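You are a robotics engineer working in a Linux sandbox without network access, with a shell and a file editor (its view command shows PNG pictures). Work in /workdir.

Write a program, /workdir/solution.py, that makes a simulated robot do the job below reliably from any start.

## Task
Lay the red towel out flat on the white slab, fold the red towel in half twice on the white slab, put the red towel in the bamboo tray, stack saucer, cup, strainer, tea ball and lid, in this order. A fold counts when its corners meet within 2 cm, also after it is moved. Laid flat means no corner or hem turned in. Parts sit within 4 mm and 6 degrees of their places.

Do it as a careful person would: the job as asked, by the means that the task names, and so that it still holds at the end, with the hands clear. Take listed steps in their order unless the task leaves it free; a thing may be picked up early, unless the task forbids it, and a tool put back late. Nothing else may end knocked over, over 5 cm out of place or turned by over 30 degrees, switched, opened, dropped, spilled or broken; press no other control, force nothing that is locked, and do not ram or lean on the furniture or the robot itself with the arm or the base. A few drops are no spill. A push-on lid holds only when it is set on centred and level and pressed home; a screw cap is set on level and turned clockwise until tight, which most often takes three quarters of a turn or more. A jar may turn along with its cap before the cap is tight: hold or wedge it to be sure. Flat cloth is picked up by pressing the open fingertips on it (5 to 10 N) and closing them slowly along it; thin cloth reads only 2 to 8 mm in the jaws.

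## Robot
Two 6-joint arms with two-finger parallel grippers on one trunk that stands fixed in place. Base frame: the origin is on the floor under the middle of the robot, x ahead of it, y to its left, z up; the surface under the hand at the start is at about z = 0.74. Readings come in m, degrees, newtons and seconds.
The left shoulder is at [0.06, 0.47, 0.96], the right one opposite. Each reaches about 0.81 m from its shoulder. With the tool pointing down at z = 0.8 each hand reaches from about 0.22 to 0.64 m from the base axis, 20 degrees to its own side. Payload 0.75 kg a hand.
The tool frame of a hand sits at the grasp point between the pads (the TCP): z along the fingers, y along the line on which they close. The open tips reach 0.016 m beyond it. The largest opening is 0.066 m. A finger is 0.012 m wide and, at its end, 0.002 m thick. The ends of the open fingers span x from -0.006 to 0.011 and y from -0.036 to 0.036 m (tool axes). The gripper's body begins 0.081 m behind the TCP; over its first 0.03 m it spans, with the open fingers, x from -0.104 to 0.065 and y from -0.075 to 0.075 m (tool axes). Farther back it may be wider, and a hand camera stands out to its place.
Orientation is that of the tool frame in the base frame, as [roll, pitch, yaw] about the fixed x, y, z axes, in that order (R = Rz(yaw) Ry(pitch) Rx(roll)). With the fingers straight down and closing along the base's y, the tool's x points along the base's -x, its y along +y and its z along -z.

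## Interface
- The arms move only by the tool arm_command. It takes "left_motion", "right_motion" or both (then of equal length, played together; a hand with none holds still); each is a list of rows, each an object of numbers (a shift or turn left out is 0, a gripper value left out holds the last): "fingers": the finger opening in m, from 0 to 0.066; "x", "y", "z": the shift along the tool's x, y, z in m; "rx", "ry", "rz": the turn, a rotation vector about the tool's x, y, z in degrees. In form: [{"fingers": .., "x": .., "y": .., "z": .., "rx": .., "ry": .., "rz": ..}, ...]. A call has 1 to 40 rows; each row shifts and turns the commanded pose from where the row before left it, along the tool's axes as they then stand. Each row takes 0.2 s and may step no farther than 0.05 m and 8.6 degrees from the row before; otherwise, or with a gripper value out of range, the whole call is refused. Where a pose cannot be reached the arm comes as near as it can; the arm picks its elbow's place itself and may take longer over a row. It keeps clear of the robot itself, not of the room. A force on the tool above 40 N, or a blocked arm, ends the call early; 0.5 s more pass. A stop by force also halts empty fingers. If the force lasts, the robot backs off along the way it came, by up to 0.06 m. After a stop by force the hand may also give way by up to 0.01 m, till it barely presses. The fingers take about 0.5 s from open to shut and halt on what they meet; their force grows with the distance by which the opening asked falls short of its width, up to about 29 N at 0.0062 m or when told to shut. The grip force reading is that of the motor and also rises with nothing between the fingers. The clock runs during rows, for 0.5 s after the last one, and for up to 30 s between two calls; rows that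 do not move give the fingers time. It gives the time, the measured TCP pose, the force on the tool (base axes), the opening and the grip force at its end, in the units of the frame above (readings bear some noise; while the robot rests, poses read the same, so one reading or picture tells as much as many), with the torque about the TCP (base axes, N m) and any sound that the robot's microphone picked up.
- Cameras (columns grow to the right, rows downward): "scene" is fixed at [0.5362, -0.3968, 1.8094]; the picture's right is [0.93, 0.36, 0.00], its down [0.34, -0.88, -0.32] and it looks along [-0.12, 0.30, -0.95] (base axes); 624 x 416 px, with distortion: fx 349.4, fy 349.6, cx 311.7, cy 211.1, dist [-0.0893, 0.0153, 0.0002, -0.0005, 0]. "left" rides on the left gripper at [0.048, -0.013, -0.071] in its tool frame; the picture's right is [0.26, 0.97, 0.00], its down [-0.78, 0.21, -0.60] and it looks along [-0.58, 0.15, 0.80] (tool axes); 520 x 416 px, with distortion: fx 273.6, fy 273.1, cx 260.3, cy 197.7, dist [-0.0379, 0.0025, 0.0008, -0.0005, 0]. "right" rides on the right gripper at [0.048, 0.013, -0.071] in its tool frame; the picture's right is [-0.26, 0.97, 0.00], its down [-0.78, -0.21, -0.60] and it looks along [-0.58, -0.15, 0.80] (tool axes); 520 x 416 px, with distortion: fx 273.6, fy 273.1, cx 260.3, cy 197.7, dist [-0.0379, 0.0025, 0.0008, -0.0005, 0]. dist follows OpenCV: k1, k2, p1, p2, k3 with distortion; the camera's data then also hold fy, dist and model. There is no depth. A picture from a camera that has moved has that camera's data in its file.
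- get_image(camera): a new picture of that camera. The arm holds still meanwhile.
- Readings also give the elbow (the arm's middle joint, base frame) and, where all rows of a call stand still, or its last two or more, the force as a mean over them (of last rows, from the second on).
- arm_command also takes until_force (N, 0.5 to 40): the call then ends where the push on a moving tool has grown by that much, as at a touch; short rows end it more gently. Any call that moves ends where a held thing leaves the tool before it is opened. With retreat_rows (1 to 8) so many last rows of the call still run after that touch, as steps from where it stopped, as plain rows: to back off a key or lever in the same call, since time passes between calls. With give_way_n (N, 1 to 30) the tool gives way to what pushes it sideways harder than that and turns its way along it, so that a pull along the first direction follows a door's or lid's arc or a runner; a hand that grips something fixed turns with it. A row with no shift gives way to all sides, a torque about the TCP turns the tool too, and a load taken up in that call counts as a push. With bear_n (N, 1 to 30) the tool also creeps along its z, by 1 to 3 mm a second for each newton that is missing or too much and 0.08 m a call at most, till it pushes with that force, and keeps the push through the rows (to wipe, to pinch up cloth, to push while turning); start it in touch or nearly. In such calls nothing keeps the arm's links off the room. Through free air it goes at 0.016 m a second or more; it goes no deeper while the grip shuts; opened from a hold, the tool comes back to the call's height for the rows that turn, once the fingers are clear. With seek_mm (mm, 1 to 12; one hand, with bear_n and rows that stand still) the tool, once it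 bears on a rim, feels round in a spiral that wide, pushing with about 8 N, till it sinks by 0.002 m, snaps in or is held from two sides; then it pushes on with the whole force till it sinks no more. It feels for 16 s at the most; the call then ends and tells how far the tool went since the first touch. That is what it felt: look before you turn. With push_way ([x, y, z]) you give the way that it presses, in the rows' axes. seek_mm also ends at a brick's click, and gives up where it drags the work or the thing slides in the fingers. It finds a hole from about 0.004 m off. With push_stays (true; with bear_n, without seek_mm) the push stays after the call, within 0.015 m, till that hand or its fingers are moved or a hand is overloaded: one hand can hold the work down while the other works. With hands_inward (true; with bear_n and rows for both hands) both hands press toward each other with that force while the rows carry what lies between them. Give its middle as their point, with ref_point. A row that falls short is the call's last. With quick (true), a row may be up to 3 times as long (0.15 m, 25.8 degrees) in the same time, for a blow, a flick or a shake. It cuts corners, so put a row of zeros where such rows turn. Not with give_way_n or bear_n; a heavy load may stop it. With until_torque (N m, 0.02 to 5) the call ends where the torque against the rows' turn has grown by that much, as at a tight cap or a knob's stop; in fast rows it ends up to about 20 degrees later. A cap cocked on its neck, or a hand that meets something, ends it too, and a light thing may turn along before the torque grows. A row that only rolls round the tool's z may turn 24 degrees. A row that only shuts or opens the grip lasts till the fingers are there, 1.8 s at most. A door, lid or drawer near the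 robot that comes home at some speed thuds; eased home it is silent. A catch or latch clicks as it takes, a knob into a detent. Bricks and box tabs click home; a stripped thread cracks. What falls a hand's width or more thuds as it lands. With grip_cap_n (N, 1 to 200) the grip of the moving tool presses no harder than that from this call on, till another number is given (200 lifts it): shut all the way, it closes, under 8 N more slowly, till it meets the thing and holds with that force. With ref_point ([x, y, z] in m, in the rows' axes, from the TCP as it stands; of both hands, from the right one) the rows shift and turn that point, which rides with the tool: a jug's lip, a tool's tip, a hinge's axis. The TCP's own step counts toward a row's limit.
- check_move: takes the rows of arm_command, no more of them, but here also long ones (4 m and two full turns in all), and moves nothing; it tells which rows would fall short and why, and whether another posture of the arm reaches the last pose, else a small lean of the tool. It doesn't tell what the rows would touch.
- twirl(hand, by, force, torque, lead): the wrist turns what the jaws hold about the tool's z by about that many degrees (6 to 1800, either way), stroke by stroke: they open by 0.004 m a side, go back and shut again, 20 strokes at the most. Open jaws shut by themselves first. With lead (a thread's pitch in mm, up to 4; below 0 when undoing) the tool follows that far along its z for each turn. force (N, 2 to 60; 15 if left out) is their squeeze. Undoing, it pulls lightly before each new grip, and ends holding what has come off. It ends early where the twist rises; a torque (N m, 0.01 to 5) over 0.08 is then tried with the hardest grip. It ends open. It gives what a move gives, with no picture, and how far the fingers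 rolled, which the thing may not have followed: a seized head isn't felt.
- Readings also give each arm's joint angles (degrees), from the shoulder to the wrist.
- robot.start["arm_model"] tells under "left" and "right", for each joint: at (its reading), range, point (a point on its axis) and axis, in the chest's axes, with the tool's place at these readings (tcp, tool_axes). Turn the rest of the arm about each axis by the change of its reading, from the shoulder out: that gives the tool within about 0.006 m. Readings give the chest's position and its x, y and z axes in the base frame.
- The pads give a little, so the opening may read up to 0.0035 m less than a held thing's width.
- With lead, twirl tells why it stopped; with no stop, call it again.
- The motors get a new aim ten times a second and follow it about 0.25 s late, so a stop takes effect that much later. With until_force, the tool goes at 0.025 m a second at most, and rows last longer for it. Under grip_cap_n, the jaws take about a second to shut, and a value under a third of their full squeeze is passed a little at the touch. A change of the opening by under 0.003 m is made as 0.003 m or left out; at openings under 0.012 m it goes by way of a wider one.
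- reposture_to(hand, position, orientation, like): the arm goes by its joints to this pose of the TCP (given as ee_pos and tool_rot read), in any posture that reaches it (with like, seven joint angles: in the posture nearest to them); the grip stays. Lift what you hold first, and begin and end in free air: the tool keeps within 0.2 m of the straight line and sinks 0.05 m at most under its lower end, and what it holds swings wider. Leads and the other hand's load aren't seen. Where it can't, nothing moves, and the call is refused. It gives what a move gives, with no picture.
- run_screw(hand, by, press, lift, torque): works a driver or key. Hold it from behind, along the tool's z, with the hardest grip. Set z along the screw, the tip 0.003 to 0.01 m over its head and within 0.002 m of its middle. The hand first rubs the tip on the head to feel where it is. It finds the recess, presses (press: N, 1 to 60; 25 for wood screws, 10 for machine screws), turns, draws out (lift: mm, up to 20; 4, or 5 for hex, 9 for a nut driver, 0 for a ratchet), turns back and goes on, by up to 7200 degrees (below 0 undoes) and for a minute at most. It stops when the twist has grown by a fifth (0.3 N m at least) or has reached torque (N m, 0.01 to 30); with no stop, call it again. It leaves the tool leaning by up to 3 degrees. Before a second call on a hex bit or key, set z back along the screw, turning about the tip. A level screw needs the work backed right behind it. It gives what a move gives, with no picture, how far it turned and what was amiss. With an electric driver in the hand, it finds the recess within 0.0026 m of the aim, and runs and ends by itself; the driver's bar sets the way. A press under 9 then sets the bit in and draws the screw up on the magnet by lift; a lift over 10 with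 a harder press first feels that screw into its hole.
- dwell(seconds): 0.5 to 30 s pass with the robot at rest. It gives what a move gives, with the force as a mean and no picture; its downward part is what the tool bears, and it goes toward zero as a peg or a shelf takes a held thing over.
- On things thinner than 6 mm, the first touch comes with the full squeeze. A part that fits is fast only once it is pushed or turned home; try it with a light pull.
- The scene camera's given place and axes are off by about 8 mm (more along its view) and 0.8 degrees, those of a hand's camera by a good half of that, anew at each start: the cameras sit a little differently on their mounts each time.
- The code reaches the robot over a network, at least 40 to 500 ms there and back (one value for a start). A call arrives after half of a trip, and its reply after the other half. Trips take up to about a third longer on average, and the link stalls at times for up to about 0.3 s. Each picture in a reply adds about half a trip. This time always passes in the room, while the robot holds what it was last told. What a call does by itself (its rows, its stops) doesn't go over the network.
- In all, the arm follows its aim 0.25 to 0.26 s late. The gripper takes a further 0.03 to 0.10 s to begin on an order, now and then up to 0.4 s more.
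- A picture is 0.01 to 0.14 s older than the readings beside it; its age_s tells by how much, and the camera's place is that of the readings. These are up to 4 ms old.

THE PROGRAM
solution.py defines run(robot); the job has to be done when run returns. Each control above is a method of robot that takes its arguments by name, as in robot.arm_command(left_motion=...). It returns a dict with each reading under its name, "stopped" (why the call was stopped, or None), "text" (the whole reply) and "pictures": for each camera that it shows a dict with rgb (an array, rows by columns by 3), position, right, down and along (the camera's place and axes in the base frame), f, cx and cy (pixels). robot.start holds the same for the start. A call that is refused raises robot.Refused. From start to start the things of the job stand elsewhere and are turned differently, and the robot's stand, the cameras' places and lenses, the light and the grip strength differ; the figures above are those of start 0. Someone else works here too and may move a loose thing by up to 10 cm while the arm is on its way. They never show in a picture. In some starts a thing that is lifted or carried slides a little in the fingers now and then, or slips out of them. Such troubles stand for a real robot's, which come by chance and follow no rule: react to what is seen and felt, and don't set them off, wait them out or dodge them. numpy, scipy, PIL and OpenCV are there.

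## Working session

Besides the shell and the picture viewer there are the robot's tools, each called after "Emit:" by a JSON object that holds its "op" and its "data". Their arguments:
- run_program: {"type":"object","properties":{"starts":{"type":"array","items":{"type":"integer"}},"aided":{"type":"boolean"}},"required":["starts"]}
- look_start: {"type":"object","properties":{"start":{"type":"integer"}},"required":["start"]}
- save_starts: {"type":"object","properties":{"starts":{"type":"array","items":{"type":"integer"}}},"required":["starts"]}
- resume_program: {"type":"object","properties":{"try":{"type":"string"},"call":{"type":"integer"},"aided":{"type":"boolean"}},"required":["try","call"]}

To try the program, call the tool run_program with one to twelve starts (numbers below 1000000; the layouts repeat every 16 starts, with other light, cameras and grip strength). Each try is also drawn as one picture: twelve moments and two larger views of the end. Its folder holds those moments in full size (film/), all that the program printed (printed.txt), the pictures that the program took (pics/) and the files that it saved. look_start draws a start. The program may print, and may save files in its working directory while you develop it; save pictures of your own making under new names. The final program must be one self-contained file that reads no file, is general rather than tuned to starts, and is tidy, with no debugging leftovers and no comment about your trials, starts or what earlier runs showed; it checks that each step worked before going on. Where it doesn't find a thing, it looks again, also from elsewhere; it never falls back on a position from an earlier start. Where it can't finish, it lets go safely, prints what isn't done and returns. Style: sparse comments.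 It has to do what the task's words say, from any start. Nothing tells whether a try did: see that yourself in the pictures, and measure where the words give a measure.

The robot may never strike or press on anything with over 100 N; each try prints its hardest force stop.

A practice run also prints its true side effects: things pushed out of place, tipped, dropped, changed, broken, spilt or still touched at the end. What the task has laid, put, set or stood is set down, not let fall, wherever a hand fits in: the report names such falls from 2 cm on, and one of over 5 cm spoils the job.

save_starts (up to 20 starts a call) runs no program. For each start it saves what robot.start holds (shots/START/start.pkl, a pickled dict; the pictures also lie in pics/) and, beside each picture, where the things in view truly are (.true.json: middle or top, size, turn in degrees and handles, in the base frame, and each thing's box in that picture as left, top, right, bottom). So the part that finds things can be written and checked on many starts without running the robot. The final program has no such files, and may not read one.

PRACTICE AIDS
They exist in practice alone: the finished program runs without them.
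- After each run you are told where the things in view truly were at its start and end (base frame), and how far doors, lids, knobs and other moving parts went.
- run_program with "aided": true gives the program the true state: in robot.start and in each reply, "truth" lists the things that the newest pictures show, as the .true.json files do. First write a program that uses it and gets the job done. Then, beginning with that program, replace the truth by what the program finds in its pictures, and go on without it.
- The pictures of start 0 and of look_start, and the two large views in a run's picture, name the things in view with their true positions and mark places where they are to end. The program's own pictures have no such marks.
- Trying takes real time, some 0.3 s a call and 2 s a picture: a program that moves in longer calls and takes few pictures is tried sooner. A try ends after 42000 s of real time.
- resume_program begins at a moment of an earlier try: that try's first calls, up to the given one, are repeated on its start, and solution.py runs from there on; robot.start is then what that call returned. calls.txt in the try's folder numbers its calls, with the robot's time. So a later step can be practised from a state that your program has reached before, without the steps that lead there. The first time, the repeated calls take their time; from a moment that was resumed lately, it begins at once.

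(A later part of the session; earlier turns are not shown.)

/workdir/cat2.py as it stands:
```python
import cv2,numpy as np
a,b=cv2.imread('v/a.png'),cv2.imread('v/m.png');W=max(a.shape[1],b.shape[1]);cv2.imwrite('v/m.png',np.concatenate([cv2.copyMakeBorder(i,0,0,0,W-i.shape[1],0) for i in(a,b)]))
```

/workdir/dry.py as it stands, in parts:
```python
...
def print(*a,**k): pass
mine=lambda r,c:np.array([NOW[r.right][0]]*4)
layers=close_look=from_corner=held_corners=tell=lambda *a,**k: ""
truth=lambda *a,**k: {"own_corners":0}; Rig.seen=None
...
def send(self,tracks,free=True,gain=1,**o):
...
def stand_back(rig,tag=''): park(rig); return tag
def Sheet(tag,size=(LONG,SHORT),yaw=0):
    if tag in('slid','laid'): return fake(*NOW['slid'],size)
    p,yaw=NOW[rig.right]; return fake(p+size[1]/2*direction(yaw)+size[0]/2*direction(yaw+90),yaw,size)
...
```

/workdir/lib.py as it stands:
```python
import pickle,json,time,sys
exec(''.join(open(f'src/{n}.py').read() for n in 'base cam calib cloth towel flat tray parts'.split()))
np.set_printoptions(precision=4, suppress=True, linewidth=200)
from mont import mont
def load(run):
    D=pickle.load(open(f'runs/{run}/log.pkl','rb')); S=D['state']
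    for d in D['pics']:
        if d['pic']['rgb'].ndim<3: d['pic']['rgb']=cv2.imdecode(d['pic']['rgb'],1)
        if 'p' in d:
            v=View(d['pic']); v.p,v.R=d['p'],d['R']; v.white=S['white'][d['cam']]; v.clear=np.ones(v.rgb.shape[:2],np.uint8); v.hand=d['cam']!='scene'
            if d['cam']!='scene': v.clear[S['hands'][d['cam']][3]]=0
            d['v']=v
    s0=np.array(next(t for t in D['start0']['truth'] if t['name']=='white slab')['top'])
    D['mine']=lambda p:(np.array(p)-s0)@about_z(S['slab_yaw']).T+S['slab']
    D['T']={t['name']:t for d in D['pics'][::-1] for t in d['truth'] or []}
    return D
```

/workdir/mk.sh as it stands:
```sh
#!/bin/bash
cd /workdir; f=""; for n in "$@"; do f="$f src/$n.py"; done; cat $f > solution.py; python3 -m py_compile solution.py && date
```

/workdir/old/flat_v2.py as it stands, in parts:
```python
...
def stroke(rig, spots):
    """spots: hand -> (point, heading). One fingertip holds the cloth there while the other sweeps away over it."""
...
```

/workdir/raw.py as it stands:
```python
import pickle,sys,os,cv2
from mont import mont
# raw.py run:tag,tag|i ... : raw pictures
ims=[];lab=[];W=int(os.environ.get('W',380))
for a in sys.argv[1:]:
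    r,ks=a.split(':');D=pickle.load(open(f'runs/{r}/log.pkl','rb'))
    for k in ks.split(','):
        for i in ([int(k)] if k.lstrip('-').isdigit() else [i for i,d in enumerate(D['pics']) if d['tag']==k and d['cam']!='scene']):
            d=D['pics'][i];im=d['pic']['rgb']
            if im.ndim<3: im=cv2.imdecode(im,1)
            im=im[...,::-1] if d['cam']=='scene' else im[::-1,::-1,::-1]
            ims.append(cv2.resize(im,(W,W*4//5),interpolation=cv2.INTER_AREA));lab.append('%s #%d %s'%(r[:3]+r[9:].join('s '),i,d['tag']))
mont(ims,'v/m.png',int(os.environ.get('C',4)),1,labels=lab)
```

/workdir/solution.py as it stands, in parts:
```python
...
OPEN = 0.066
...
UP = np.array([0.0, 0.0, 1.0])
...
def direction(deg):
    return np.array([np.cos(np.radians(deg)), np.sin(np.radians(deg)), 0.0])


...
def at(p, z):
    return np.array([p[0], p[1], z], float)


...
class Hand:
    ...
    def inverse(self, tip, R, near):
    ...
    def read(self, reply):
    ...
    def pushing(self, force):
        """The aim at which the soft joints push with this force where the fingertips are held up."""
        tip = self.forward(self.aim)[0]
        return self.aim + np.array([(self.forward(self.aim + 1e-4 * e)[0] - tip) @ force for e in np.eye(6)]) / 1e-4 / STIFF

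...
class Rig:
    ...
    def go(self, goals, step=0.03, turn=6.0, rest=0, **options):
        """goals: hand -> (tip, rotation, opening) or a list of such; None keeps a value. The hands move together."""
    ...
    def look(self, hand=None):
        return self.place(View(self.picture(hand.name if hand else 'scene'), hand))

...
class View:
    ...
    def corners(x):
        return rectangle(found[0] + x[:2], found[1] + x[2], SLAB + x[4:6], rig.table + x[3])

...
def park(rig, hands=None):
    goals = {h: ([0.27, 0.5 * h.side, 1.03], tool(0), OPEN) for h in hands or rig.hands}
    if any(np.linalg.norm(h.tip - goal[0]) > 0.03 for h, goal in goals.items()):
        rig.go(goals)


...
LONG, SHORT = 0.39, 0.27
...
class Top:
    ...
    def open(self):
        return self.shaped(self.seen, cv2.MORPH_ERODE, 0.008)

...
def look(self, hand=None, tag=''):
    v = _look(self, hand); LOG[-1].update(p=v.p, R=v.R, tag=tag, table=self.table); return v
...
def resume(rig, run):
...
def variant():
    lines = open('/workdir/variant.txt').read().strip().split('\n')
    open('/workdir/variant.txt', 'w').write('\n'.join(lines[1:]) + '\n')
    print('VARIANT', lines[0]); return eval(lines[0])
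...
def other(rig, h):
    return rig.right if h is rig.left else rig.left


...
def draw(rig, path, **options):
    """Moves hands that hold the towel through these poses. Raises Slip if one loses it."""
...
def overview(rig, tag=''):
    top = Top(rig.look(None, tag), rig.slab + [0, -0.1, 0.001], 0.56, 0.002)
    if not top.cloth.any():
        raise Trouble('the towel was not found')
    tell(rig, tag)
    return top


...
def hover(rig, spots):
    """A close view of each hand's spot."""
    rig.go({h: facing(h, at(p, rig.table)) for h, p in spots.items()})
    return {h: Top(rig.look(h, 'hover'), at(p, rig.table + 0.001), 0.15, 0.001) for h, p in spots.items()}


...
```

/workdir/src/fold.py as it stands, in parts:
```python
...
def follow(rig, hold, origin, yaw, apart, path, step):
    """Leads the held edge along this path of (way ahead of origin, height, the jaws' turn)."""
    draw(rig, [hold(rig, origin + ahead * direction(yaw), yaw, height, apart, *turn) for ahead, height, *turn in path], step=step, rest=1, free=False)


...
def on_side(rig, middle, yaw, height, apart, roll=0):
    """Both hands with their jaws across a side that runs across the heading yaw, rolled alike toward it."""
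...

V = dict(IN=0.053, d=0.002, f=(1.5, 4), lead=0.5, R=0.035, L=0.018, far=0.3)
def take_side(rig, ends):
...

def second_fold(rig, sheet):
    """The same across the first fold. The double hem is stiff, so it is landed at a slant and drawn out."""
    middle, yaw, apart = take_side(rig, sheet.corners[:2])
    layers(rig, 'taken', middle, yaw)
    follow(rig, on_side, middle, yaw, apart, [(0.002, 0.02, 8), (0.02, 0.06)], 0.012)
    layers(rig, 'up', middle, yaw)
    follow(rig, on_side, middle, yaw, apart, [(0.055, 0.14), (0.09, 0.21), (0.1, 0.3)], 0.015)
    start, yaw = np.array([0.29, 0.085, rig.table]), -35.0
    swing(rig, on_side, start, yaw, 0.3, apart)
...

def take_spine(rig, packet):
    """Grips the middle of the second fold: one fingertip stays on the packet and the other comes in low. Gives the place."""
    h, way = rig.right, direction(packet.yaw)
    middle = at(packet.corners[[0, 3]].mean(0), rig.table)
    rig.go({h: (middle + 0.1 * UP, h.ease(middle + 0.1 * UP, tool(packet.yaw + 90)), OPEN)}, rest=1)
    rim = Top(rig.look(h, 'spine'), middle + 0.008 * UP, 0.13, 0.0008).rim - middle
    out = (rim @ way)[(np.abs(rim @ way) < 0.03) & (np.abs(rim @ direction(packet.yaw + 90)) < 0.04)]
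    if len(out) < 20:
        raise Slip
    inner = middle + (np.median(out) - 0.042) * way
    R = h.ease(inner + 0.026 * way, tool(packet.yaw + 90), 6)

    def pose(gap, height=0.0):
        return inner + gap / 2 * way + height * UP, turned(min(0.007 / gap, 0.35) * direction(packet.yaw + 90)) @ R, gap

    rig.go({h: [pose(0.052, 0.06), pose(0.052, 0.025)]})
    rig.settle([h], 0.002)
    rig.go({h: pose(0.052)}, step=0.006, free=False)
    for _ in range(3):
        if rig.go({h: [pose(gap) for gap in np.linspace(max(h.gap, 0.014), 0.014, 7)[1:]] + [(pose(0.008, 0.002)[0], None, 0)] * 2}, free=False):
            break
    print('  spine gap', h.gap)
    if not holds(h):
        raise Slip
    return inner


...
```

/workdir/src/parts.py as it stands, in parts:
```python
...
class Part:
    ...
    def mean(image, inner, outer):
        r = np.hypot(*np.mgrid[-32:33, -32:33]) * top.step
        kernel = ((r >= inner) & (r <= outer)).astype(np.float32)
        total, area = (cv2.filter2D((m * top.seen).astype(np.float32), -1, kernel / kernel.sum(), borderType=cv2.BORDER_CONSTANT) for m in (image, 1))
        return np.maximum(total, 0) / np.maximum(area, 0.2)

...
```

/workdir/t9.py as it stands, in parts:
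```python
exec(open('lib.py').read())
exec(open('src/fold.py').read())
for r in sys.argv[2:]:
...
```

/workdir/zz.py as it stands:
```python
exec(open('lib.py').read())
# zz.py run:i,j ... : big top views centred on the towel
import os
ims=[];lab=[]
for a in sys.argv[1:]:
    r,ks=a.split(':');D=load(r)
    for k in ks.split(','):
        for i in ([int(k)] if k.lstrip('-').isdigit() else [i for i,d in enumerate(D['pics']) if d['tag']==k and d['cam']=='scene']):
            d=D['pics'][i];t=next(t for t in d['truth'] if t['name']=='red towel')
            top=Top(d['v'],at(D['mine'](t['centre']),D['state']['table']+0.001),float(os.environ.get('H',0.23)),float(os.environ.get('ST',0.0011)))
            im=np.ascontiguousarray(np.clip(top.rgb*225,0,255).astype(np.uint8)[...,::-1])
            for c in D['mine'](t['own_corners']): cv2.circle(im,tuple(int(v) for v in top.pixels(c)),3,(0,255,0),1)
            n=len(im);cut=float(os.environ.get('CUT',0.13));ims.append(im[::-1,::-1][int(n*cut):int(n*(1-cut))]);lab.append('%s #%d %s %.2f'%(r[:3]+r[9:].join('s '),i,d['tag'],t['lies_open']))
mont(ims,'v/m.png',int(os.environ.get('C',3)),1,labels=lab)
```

View /workdir/v/m.png

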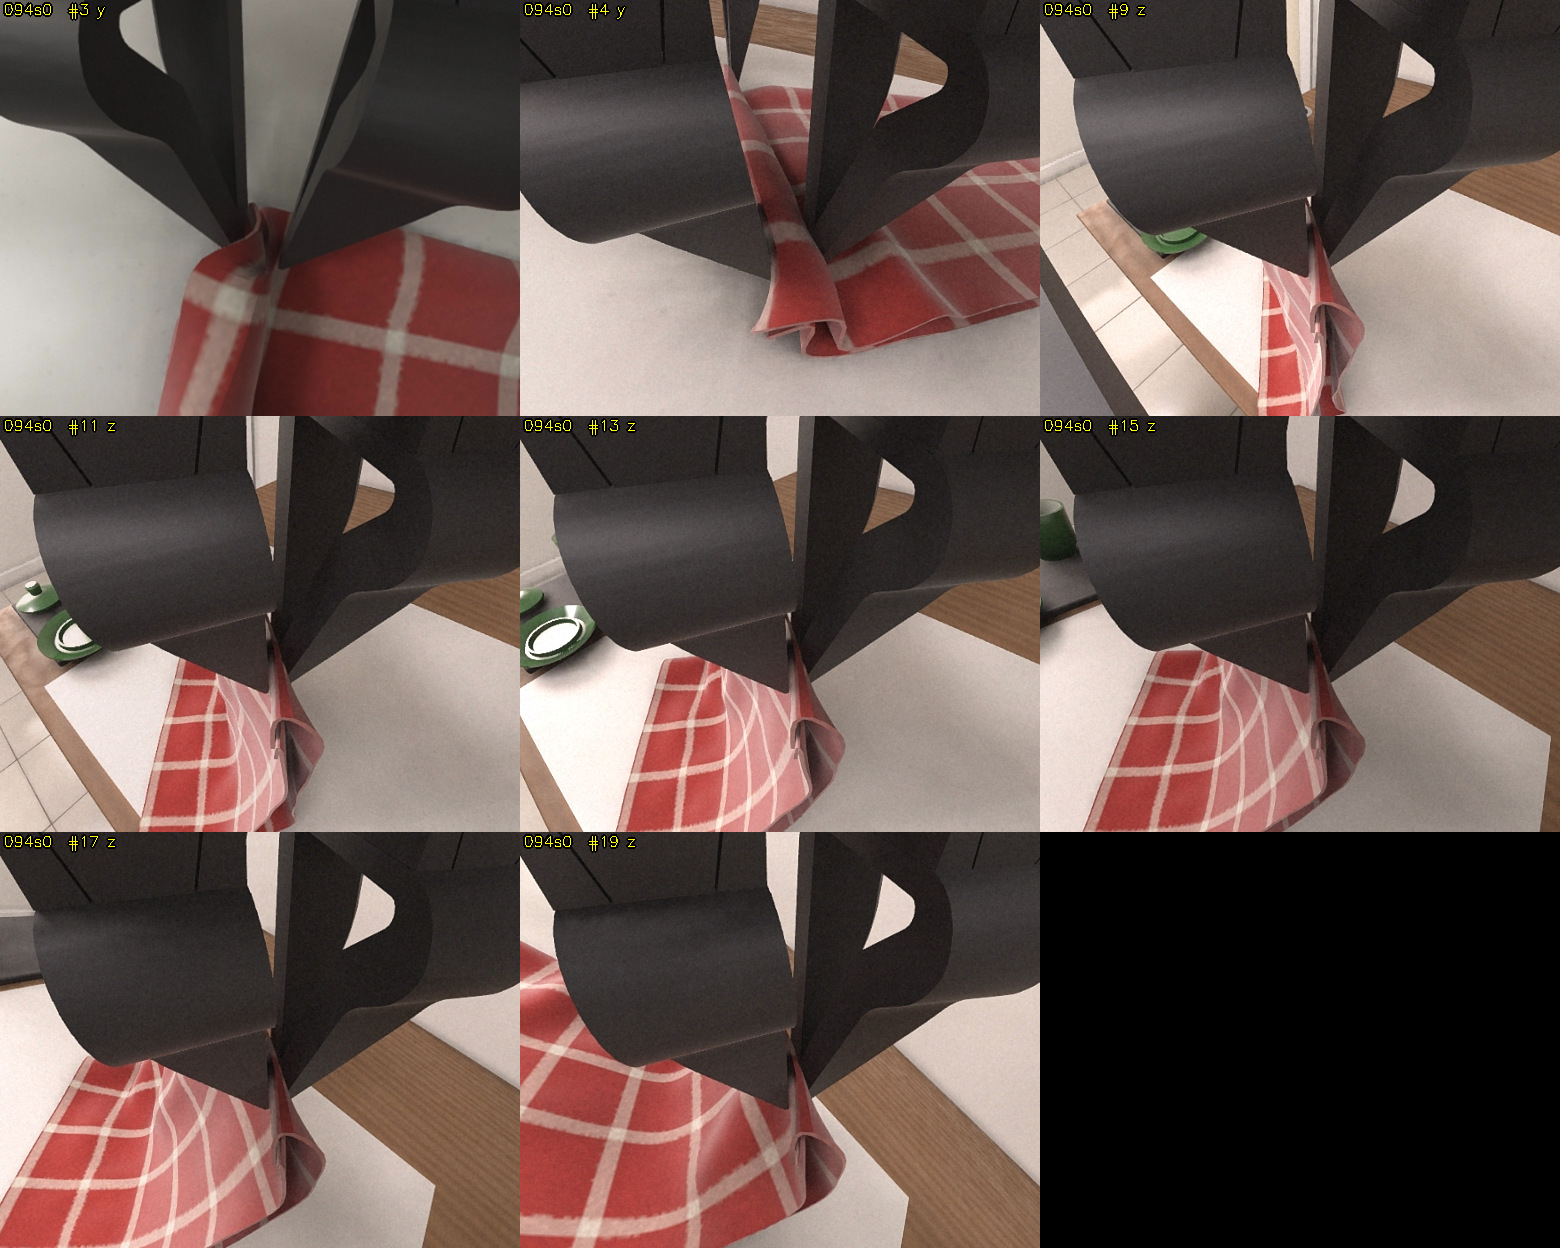

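```bash
cd /workdir && cp src/fold.py old/fold_v4.py && python3 - <<'E'
s=open('src/fold.py').read()
a=s.index('def second_fold'); b=s.index('def take_spine')
new='''def stroke(rig, pin, yaw, apart, lifts, force):
    """The rear fingertips hold the cloth on this line while the front ones open over it, higher by these lifts."""
    rig.go({h: [(*on_side(rig, pin + ahead * direction(yaw), yaw, height, apart)[h], 0.004) for ahead, height in ((-0.012, 0.06), (-0.012, 0.028), (0.002, 0.012), (0.002, 0.004))]
            for h in rig.hands}, step=0.01, free=False)
    rig.look(rig.right, 'x')
    for part in (slice(0, 4), slice(4, 9)):
        tracks = {h: [] for h in rig.hands}
        for gap in np.linspace(0.004, OPEN, 9)[part]:
            for h, pose in on_side(rig, pin + gap / 2 * direction(yaw), yaw, 0.005 + np.interp(gap, *lifts) / 2, apart, np.degrees(np.interp(gap, *lifts) / gap)).items():
                h.aim = h.inverse(*pose, h.aim + h.offset) - h.offset
                tracks[h].append((h.pushing(-force * UP), gap))
        rig.send(tracks, free=False)
        rig.look(rig.right, 'x')
    rig.go({h: (h.tip + 0.06 * UP,) for h in rig.hands}, step=0.02)


def second_fold(rig, sheet):
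    """Draws the towel near by one side and turns that over onto the other."""
    middle, first, apart = take_side(rig, sheet.corners[:2])
    layers(rig, 'taken', middle, first)
    follow(rig, on_side, middle, first, apart, [(0.002, 0.025, 4)], 0.012)
    yaw = -30.0
    tail = np.array([0.455, 0.015, rig.table])
    start = tail - 0.218 * direction(yaw)
    draw(rig, [on_side(rig, middle + share * (start - middle), first + min(1.3 * share, 1) * (yaw - first), 0.025 + 0.015 * share, apart) for share in (0.25, 0.5, 0.75, 1)], step=0.012, free=False)
    layers(rig, 'drawn', tail, yaw)
    c = mine(rig, truth(rig, reply=rig.seen)['own_corners']); corner = at(c[np.argsort(c[:, 2])[:2]].mean(0), rig.table)
    tail = corner + (apart / 2 + V['R'] - 0.005) * direction(yaw + 90)
    for leg in [[(-0.195, 0.062), (-0.15, 0.085)], [(-0.1, 0.075)], [(-0.065, 0.045)]]:
        follow(rig, on_side, tail, yaw, apart, leg, 0.01)
        rig.look(rig.right, 'x'); layers(rig, 'over', corner, yaw)
    end = V['end']
    follow(rig, on_side, tail, yaw, apart, [(end - 0.004, 0.022), (end, 0.008)], 0.008)
    layers(rig, 'down', corner, yaw); rig.look(rig.right, 'x')
    for leg in [[(0.008, 0.012), (0.008, 0.03), (0.008, 0.05)], [(0.06, 0.05)]]:
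        rig.go({h: [(*on_side(rig, tail + (end - 0.006 - 0.2 * height + gap / 2) * direction(yaw), yaw, height, apart)[h], gap) for height, gap in leg] for h in rig.hands}, step=0.008, free=False)
        layers(rig, 'opened', corner, yaw); rig.look(rig.right, 'x')
    stroke(rig, tail + (end - 0.016) * direction(yaw), yaw, apart, ((0.004, 0.02, 0.035, 0.05), (0, 0.003, 0.006, 0.002)), 2)
    layers(rig, 'stroked', corner, yaw); rig.look(rig.right, 'x'); rig.look(rig.left, 'x')
    park(rig, [rig.left]); hover(rig, {rig.right: corner + 0.03 * direction(yaw + 135)})
    sheet = Sheet(stand_back(rig, 'fold2'), (LONG / 2, SHORT / 2), yaw + 180)
    layers(rig, 'RESULT fold2', corner, yaw, False)
    if abs(sheet.share - 1) > 0.2 or np.abs(sheet.lack).max() > 0.035:
        raise Slip
    return sheet


'''
s=s[:a]+new+s[b:]
s=s.replace("R=0.035, L=0.018, far=0.3)","R=0.028, L=0.018, end=-0.048)")
open('src/fold.py','w').write(s)
E
cat > src/e49.py <<'E'

def job(rig):
    resume(rig, '087'); V.update(variant())
    sheet = Sheet(overview(rig, 'fold1'), (SHORT, LONG / 2), 30)
    try: second_fold(rig, sheet)
    except Slip:
        import traceback; print('RESULT slip', [l.split(', ', 1)[1] for l in traceback.format_exc().split('\n') if 'File' in l][1:])
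E
cat > /tmp/t.py <<'E'
import pickle
exec(open('/workdir/solution.py').read().split('import builtins')[0])
E
./mk.sh base cam calib cloth dev towel flat tray fold e49; cat dry.py | head -60
```

```text
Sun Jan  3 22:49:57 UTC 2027
import pickle,sys,traceback,types
exec(''.join(open(f'src/{n}.py').read() for n in 'base cam calib cloth towel flat tray fold'.split()))
import builtins
P=builtins.print
def print(*a,**k): pass
mine=lambda r,c:np.array([NOW[r.right][0]]*4)
layers=close_look=from_corner=held_corners=tell=lambda *a,**k: ""
truth=lambda *a,**k: {"own_corners":0}; Rig.seen=None
start=pickle.load(open('shots/0/start.pkl','rb'))
W={}
def send(self,tracks,free=True,gain=1,**o):
    st=[f for f in traceback.extract_stack() if f.name not in('send','go','draw','<module>','follow','settle')]
    key='/'.join('%s:%d'%(f.name,f.lineno) for f in st[-2:]); w=W.setdefault(key,[1,99,1,1,0])
    for steps in zip(*tracks.values()):
        for h,(q,g) in zip(tracks,steps):
            h.q=h.aim=h.order=h.slack=q
            if g is not None: h.gap=max(g,0.002)
        B=[h.balls(*h.pose,h.gap) for h in self.hands]
        w[0]=min(w[0],space(*B)); w[1]=min([w[1]]+[np.degrees(min((h.q-LOW).min(),(HIGH-h.q).min())) for h in tracks])
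        for c,r in B:
            w[2]=min(w[2],(np.hypot(np.maximum(c[:,0]-0.185,0),np.maximum(c[:,2]-0.833,0))-r).min()); w[3]=min(w[3],(c[:,2]-r)[np.r_[:14,22]].min()-0.74)
        w[4]=max([w[4]]+[np.degrees(np.arccos(min(-h.pose[1][2,2],1))) for h in tracks])
    return True
Rig.send=send
Rig.fingers=lambda s,hs,o,**k:[setattr(h,'gap',o) for h in hs]
def fake(c,yaw,size):
    return types.SimpleNamespace(corners=np.array([at(c,0.74)+a*size[1]/2*direction(yaw)+b*size[0]/2*direction(yaw+90) for a,b in((1,1),(-1,1),(-1,-1),(1,-1))]),yaw=yaw,share=1,lack=np.zeros(4))
NOW={}
def see_corner(rig,h,guess,yaw,tag=''):
    if tag=='over2': yaw-=DY
    NOW[h]=(guess,yaw); return guess,yaw,30
_th=take_hem
take_hem=lambda r,e:(*_th(r,e)[:2],0.158)
_slide=slide
def slide(rig,a,b,s): NOW['slid']=b; _slide(rig,a,b,s)
def stand_back(rig,tag=''): park(rig); return tag
def Sheet(tag,size=(LONG,SHORT),yaw=0):
    if tag in('slid','laid'): return fake(*NOW['slid'],size)
    p,yaw=NOW[rig.right]; return fake(p+size[1]/2*direction(yaw)+size[0]/2*direction(yaw+90),yaw,size)
Rig.look=lambda *a:None
def Top(v,c,*a): return types.SimpleNamespace(rim=np.array([c]*30))
find_corners=lambda t:[]
find_tray=lambda rig:(np.array([nearest_x(rig) + 0.182, min(-0.45, rig.slab[1] - 0.43), rig.table]), 0.0)
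for sx,sy,b,DY in ((0.448,-0.02,0.24,10),(0.448,0.03,0.145,0),(0.448,0.08,0.2,-8),(0.498,-0.07,0.23,10),(0.498,0.03,0.24,0)):
    rig=Rig(types.SimpleNamespace(start=start)); rig.slab=np.array([sx,sy,0.74]); rig.border=sy+b; park(rig); W.clear(); P('==',sx,sy,b)
    s=fake([near_hem(rig)+0.135,lane(rig)],0,(LONG,SHORT))
    try:
        for k in range(4*len(sys.argv[1:])): sweep(rig,s,k); park(rig)
        turned_in(rig,s); park(rig); square_up(rig,s,0,0); park(rig)
        for h in rig.hands: h.gap=0.002
        lay_out(rig); park(rig)
        stow(rig,second_fold(rig,first_fold(rig,s)))
    except (Trouble,Slip): P(traceback.format_exc()[-400:])
    for k,w in W.items():
        if w[0]<0.012 or w[1]<0.3 or w[2]<0.012 or w[3]<0.02 or w[4]>35: P('  %-42s apart %.0f joint %.1f stand %.0f low %.0f tilt %.0f'%(k,w[0]*1e3,w[1],w[2]*1e3,w[3]*1e3,w[4]))
```

```bash
cd /workdir && sed -i 's/^mine=lambda r,c:.*/mine=lambda r,c:np.array([np.array([0.455,0.015,0.74])-0.097*direction(60)]*4)/; s/stow(rig,second_fold(rig,first_fold(rig,s)))/second_fold(rig,first_fold(rig,s))/; s/^    p,yaw=NOW\[rig.right\]/    if tag=="fold2": return fake([0.4,0.05],yaw,size)\n    p,yaw=NOW[rig.right]/' dry.py && python3 dry.py 2>&1 | head -24
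```

```text
== 0.448 -0.02 0.24
  lay_out:1012/stretch:970                   apart 243 joint 35.0 stand 213 low 352 tilt 35
  lay_out:1012/stretch:972                   apart 253 joint 36.1 stand 345 low 359 tilt 35
  lay_out:1013                               apart 177 joint 17.6 stand 69 low 87 tilt 35
  first_fold:1258                            apart 14 joint 4.6 stand 57 low 83 tilt 48
  first_fold:1262/swing:1239                 apart 43 joint 2.5 stand 316 low 444 tilt 46
  second_fold:1362                           apart 28 joint 8.1 stand 11 low 83 tilt 23
== 0.448 0.03 0.145
  lay_out:1012/stretch:972                   apart 253 joint 27.4 stand 329 low 359 tilt 35
  lay_out:1013                               apart 177 joint 6.1 stand 69 low 87 tilt 35
  first_fold:1258                            apart 14 joint 4.6 stand 57 low 83 tilt 48
  first_fold:1262/swing:1239                 apart 43 joint 2.5 stand 316 low 444 tilt 46
  second_fold:1362                           apart 28 joint 8.1 stand 11 low 83 tilt 23
== 0.448 0.08 0.2
  lay_out:1012/stretch:972                   apart 253 joint 40.3 stand 353 low 359 tilt 35
  lay_out:1013                               apart 177 joint 18.8 stand 69 low 87 tilt 35
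  first_fold:1258                            apart 14 joint 4.6 stand 57 low 83 tilt 48
  first_fold:1262/swing:1239                 apart 43 joint 2.5 stand 316 low 444 tilt 46
  second_fold:1362                           apart 28 joint 8.1 stand 11 low 83 tilt 23
== 0.498 -0.07 0.23
  lay_out:1012/stretch:970                   apart 253 joint 7.7 stand 213 low 351 tilt 40
  lay_out:1012/stretch:972                   apart 261 joint 5.3 stand 285 low 353 tilt 39
  lay_out:1013                               apart 177 joint 6.2 stand 106 low 87 tilt 46
  first_fold:1258                            apart 11 joint 3.6 stand 93 low 69 tilt 53
```

```bash
cd /workdir && echo "dict()" > variant.txt; cat > f2.sh <<'E'
cd /workdir; r=$1; cat runs/$r/mine.txt | cut -c1-170 | tail -n +4 | grep -v -E "border|^  \[";  H=0.15 ST=0.0009 C=5 CUT=0.05 python3 zz.py $r:${2:-drawn,fold2,dragged,stowed}; cp v/m.png v/a.png; W=${W:-330} C=5 python3 raw.py $r:x,hover; python3 cat2.py; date
E
```

```text
(no output)
```

Emit:
{"op": "resume_program", "data": {"try": "094_start0", "call": 155, "aided": true}}

```text
start 0: the program ran to its end; ended at 316 s after 52 calls; force stops 0; side effects: towel tray was pushed out of place; picture: runs/095_start0/film.png
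truly, at the start (base frame, m): red towel middle [0.526, 0.111, 0.76], its own corners [[0.582, 0.207, 0.742], [0.473, 0.121, 0.741], [0.503, -0.007, 0.741], [0.597, 0.148, 0.744]], 25% lying open; white slab top [0.448, -0.02, 0.74], turned -90.0 degrees; towel tray top [0.464, -0.36, 0.746], turned -104.0 degrees; green saucer middle [0.318, 0.258, 0.757], turned -25.0 degrees; green tea cup middle [0.421, 0.372, 0.783], turned -90.0 degrees; tea strainer middle [0.634, 0.316, 0.761], turned 72.0 degrees; pressed tea ball middle [0.535, 0.277, 0.762], turned -91.0 degrees; green cup lid middle [0.309, 0.372, 0.766], turned 86.0 degrees; tea board middle [0.423, 0.325, 0.747], turned -90.0 degrees
truly, at the end (base frame, m): red towel middle [0.378, 0.018, 0.745], its own corners [[0.399, -0.1, 0.749], [0.379, -0.09, 0.75], [0.403, -0.093, 0.741], [0.397, -0.09, 0.746]], 27% lying open; white slab top [0.448, -0.02, 0.74], turned -90.0 degrees; towel tray top [0.425, -0.448, 0.746], turned -90.0 degrees; green saucer middle [0.318, 0.258, 0.757], turned -25.0 degrees; green tea cup middle [0.421, 0.372, 0.783], turned -90.0 degrees; tea strainer middle [0.634, 0.316, 0.761], turned 72.0 degrees; pressed tea ball middle [0.535, 0.277, 0.762], turned -91.0 degrees; green cup lid middle [0.309, 0.372, 0.766], turned 86.0 degrees; bamboo tray middle [0.425, -0.448, 0.751], turned -90.0 degrees; tea board middle [0.423, 0.325, 0.747], turned -90.0 degrees
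RESULT fold2 t=316 pairs 22 8 cross 11 26 all 26 [[9, -9, 9], [-13, -10, 10], [9, -1, 1], [2, -1, 6]]
```

```bash
cd /workdir && bash f2.sh 095_start0
```

```text
    corner left [458. 124.] yaw -60 legs 56
    corner right [291.  25.] yaw -58 legs 53
   pleat left 0.0144 [ 1.  -1.  -2.7] [ 2.7 -0.3 12.1]
   pleat right 0.0127 [-4.5 -4.2 -0.8] [-0.7  3.4  5.1]
taken t=274 pairs 11 12 cross 228 234 all 237 [[-2, -102, 12], [0, -99, 2], [234, -102, 1], [225, -100, 9]] hands [4, 74, 3] [5, -72, 2] 0.0065 0.0029
drawn t=280 pairs 11 12 cross 225 234 all 236 [[-221, -105, 50], [-221, -102, 40], [9, -118, 1], [0, -116, 9]] hands [-217, 73, 42] [-215, -75, 39] 0.0027 0.0029
over t=284 pairs 12 12 cross 180 186 all 192 [[-155, -9, 94], [-155, -5, 83], [12, 1, 1], [4, 2, 9]] hands [-153, 171, 85] [-148, 21, 82] 0.0027 0.0029
over t=286 pairs 11 12 cross 135 141 all 147 [[-107, -8, 86], [-106, -5, 76], [12, 1, 1], [4, 2, 9]] hands [-102, 170, 74] [-100, 22, 74] 0.0027 0.0029
over t=288 pairs 10 11 cross 90 97 all 101 [[-72, -8, 56], [-73, -5, 46], [12, 1, 1], [4, 2, 8]] hands [-66, 170, 43] [-66, 22, 44] 0.0027 0.0029
down t=291 pairs 10 12 cross 56 64 all 66 [[-53, -7, 21], [-53, -4, 11], [10, 0, 1], [1, -1, 9]] hands [-47, 170, 9] [-47, 23, 9] 0.0029 0.0029
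opened t=293 pairs 18 14 cross 18 29 all 30 [[-2, -5, 28], [-14, -7, 14], [11, 0, 1], [1, 1, 11]] hands [-33, 171, 7] [-33, 22, 8] 0.0501 0.0499
opened t=296 pairs 21 14 cross 11 28 all 28 [[7, -7, 18], [-14, -7, 13], [11, 0, 1], [1, 1, 11]] hands [-43, 172, 56] [-40, 21, 55] 0.0501 0.0499
stroked t=306 pairs 22 8 cross 11 26 all 26 [[9, -9, 9], [-13, -10, 10], [9, -1, 1], [2, -1, 6]] hands [-36, 172, 61] [-39, 20, 59] 0.0658 0.0658
   sheet 1.130 yaw 153 [103. 108. 119. 105.] [-9. -3.  3.  3.] [5. 8. 5. 3.]
RESULT fold2 t=316 pairs 22 8 cross 11 26 all 26 [[9, -9, 9], [-13, -10, 10], [9, -1, 1], [2, -1, 6]]
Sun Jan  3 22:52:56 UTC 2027
```

View /workdir/v/m.png

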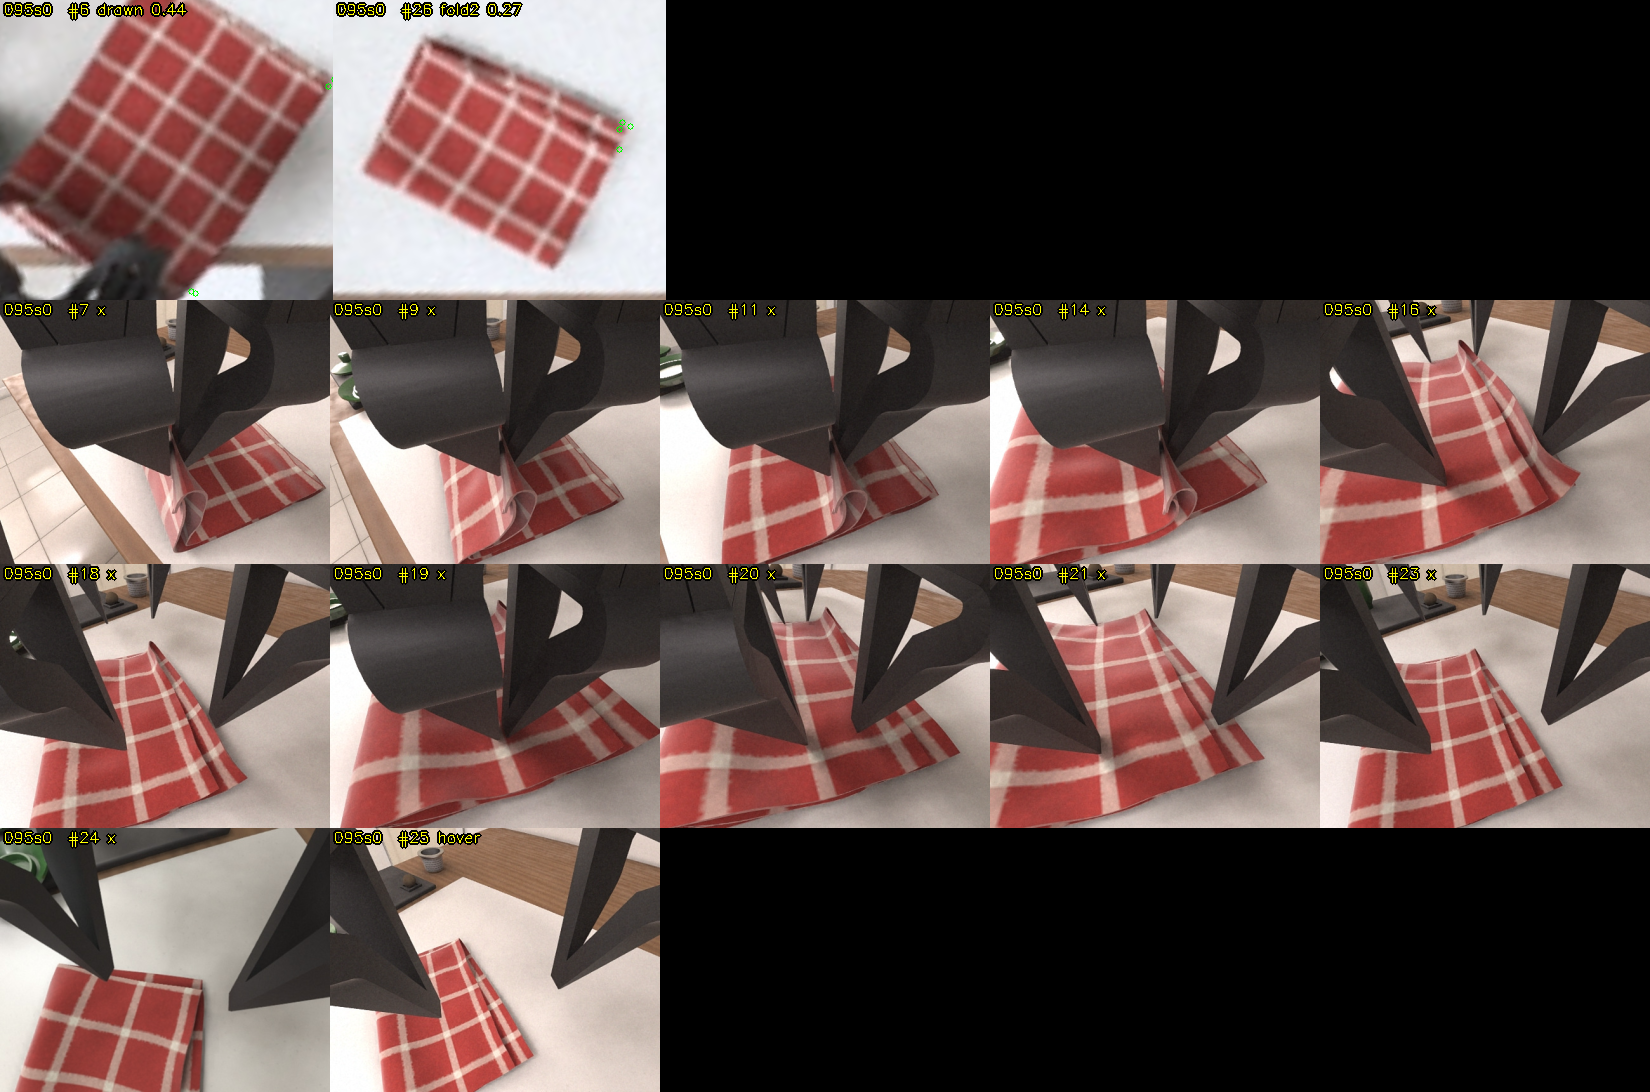

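```bash
cd /workdir; tail -12 runs/094_start0/mine.txt | cut -c1-200; python3 - <<'E'
import pickle,numpy as np
np.set_printoptions(precision=3,suppress=True)
D=pickle.load(open('/workdir/runs/094_start0/log.pkl','rb'))
for m in D['moves'][-14:]:
    r=m['right']; print(round(m['clock']),r['goal'],r['tip'],r['gap'],r['F'],m['ok'],m['stopped'])
E
cat src/e33.py; grep -E "spread" runs/061_start*/printed.txt | cut -c1-150; H=0.25 ST=0.0012 python3 zz.py 094_start0:fold2,dragged,stowed
```

```text
  [fold2 t=325] [[363, -82, 6], [396, -84, 4], [332, -67, 4], [364, -94, 1]] open 0.28 top 0.776
   border 0.234
   sheet 1.116 yaw -24 [125. 126. 105. 110.] [ 23.   9. -18.   6.] [ 8. 10. 12. 11.]
RESULT fold2 t=325 pairs 33 42 cross 13 66 all 66 [[19, -6, 6], [47, 11, 4], [-15, -12, 4], [27, -15, 1]]
   tray [ 0.4309 -0.4493  0.7581] 0.0 0.95
   tray [ 0.4329 -0.4503  0.7581] 0.0 0.87
  spine gap 0.0056
dragged t=348 pairs 35 43 cross 19 67 all 67 [[-183, -94, 8], [-150, -82, 4], [-214, -101, 5], [-172, -108, 1]] hands [-950, -162, 286] [-102, -3, 36] 0.066 0.0032
  [stowed t=360] [[344, -398, 8], [353, -431, 4], [338, -368, 5], [327, -406, 1]] open 0.24 top 0.793
   border 0.232
   sheet 0.972 yaw -90 [131. 132. 106. 104.] [32. 12.  8.  6.] [ 7. 13. 11.  9.]
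RESULT stowed t=360 pairs 34 40 cross 20 65 all 65 [[-52, -89, 8], [-19, -80, 4], [-82, -95, 5], [-44, -106, 1]]
325 [ 0.27 -0.5   1.03] [ 0.265 -0.499  1.026] 0.066 [ 0.2 -0.3 -5. ] True None
327 [ 0.351 -0.449  1.07 ] [ 0.353 -0.45   1.067] 0.066 [-5.6 -0.9 -4.3] True None
332 [ 0.505 -0.048  0.84 ] [ 0.506 -0.047  0.838] 0.066 [-13.1 -12.6  -0.7] True None
333 [ 0.499 -0.045  0.765] [ 0.501 -0.048  0.767] 0.052 [2.5 1.1 2.1] True None
334 [ 0.499 -0.045  0.765] [ 0.498 -0.042  0.766] 0.052 [-12.9 -11.5   1.8] True None
335 [ 0.499 -0.045  0.765] [ 0.498 -0.044  0.766] 0.052 [-5.1 -4.1  1.8] True None
337 [ 0.499 -0.045  0.74 ] [ 0.5   -0.047  0.742] 0.0517 [ 2.3  1.9 11. ] True None
339 [ 0.479 -0.036  0.742] [ 0.483 -0.041  0.744] 0.0056 [15.1 10.5 -0.8] True None
342 [ 0.489 -0.041  0.775] [ 0.49  -0.043  0.774] 0.0032 [ 5.7  5.3 -1.9] True None
348 [ 0.433 -0.35   0.776] [ 0.43  -0.348  0.776] 0.0032 [ 8.5  3.9 -3.7] True None
352 [ 0.433 -0.5    0.752] [ 0.432 -0.49   0.761] 0.0032 [-8.4  4.  29.2] True None
356 [ 0.432 -0.49   0.86 ] [ 0.429 -0.49   0.858] 0.0658 [-0.1  0.3 -5.4] True None
357 [ 0.343 -0.39   0.86 ] [ 0.346 -0.392  0.861] 0.0658 [ 7.3  2.  -1.7] True None
360 [ 0.27 -0.5   1.03] [ 0.266 -0.497  1.031] 0.0658 [ 0.4  0.1 -4.5] True None

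def job(rig):
    L, R = rig.hands
    resume(rig, '056_start9'); z = rig.table; V = variant()
    box = box_of(overview(rig)); e = edge_facing(rig, box, 135); m, yaw, w = edge_between(rig, e); yaw %= 360
    p = at(m, z + 0.1); rig.go({R: (p, R.ease(p, tool(yaw - 90)), OPEN)}, rest=1)
    top = Top(rig.look(R, 'spine'), at(m, z + 0.008), 0.13, 0.0008)
    line = np.concatenate([l[top.value(top.open, l) > 0.99] for l in top.outlines()]) - m
    s, t = line @ direction(yaw), line @ direction(yaw + 90)
    s0 = np.median(s[(abs(t) < 0.04) & (abs(s) < 0.03)]); print(m, yaw, s0)
    m = at(m + s0 * direction(yaw), z); way = direction(yaw); spreadof(rig, 'begin')
    W, IN = V['in'] + 0.01, V['in']
    spot = lambda w, h: m + (IN - w / 2) * way + h * UP
    R0 = R.ease(spot(W, 0), tool(yaw - 90), 6)
    rolled = lambda w: turned(min(V['d'] / w, 0.35) * direction(yaw - 90)) @ R0
    rig.go({R: [(spot(W, 0.06), rolled(W), W), (spot(W, 0.025),)]}); rig.settle([R], 0.002)
    rig.go({R: (spot(W, 0.0),)}, step=0.006, free=False); spreadof(rig, 'down'); state(rig, 'down', R); rig.look(R, 'down')
    for _ in range(2):
        if rig.go({R: [(spot(w, 0.0), rolled(w), w) for w in np.linspace(min(W, R.gap), 0.014, 7)[1:]] + [(spot(0.008, 0.002), None, 0)] * 2}, free=False): break
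    spreadof(rig, 'shut'); state(rig, 'shut', R); rig.look(R, 'shut')
    if not holds(R): return
    c, a = true_tray(rig)
    end = c - 0.055 * direction(a + 90)
    p0 = spot(0, 0)
    rig.go({R: (p0 - 0.015 * way + 0.035 * UP,)}, step=0.008, free=False); spreadof(rig, 'lift')
    P = [p0 - 0.015 * way, p0 - 0.06 * way, end + 0.28 * direction(a + 90), end + 0.15 * direction(a + 90)]
    path = []
    for u in np.linspace(0, 1, 7)[1:]:
        q = at((1 - u) ** 3 * P[0] + 3 * u * (1 - u) ** 2 * P[1] + 3 * u * u * (1 - u) * P[2] + u ** 3 * P[3], z + 0.036)
        path.append((q, R.ease(q, tool(yaw - 90 + u * (a - yaw + 90)))))
    for k in (0, 3):
        rig.go({R: path[k:k + 3]}, step=0.015, free=False); spreadof(rig, 'drag')
    for s, h in ((0.08, 0.036), (0.03, 0.03), (0.0, 0.02), (0.0, 0.012)):
        rig.go({R: (end + s * direction(a + 90) + h * UP,)}, step=0.01, free=False); spreadof(rig, 'lay')
    rig.go({R: [(None, None, 0.014), (None, None, 0.03), (R.goal[0] + 0.06 * UP,)]}, step=0.015, free=False)
    hover(rig, {R: c - [0.05, 0, 0]}, 0.17); park(rig); spreadof(rig, 'end')
  begin spread 20 [[-7, 2, 7], [11, 5, 6], [4, -9, 1], [-9, 2, 1]] at [ 0.429 -0.066] 0.26 0.78
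  down spread 20 [[-6, 2, 8], [11, 5, 6], [3, -9, 1], [-9, 2, 1]] at [ 0.429 -0.066] 0.26 0.78
  shut spread 20 [[-7, 2, 8], [11, 5, 6], [4, -10, 1], [-9, 2, 1]] at [ 0.423 -0.061] 0.24 0.778
  lift spread 19 [[-7, 3, 8], [11, 6, 6], [4, -9, 1], [-7, 1, 1]] at [ 0.429 -0.068] 0.23 0.79
  drag spread 25 [[-4, 12, 5], [10, 1, 5], [0, -13, 1], [-5, -1, 1]] at [ 0.388 -0.109] 0.22 0.8
  drag spread 23 [[-1, 12, 5], [10, 0, 6], [-3, -11, 1], [-5, -2, 1]] at [ 0.32  -0.267] 0.22 0.803
  lay spread 23 [[-2, 13, 3], [9, 4, 9], [-4, -10, 8], [-4, -8, 8]] at [ 0.325 -0.32 ] 0.23 0.803
  lay spread 26 [[-5, 15, 15], [7, 5, 17], [-2, -11, 7], [-1, -8, 8]] at [ 0.314 -0.375] 0.24 0.795
  lay spread 27 [[-5, 15, 11], [8, 7, 13], [-2, -12, 7], [-1, -9, 8]] at [ 0.316 -0.399] 0.25 0.786
  lay spread 27 [[-5, 15, 11], [8, 7, 13], [-2, -12, 7], [-2, -9, 8]] at [ 0.315 -0.399] 0.25 0.783
  end spread 27 [[-5, 15, 12], [8, 7, 13], [-2, -12, 7], [-2, -9, 8]] at [ 0.315 -0.398] 0.26 0.779
```

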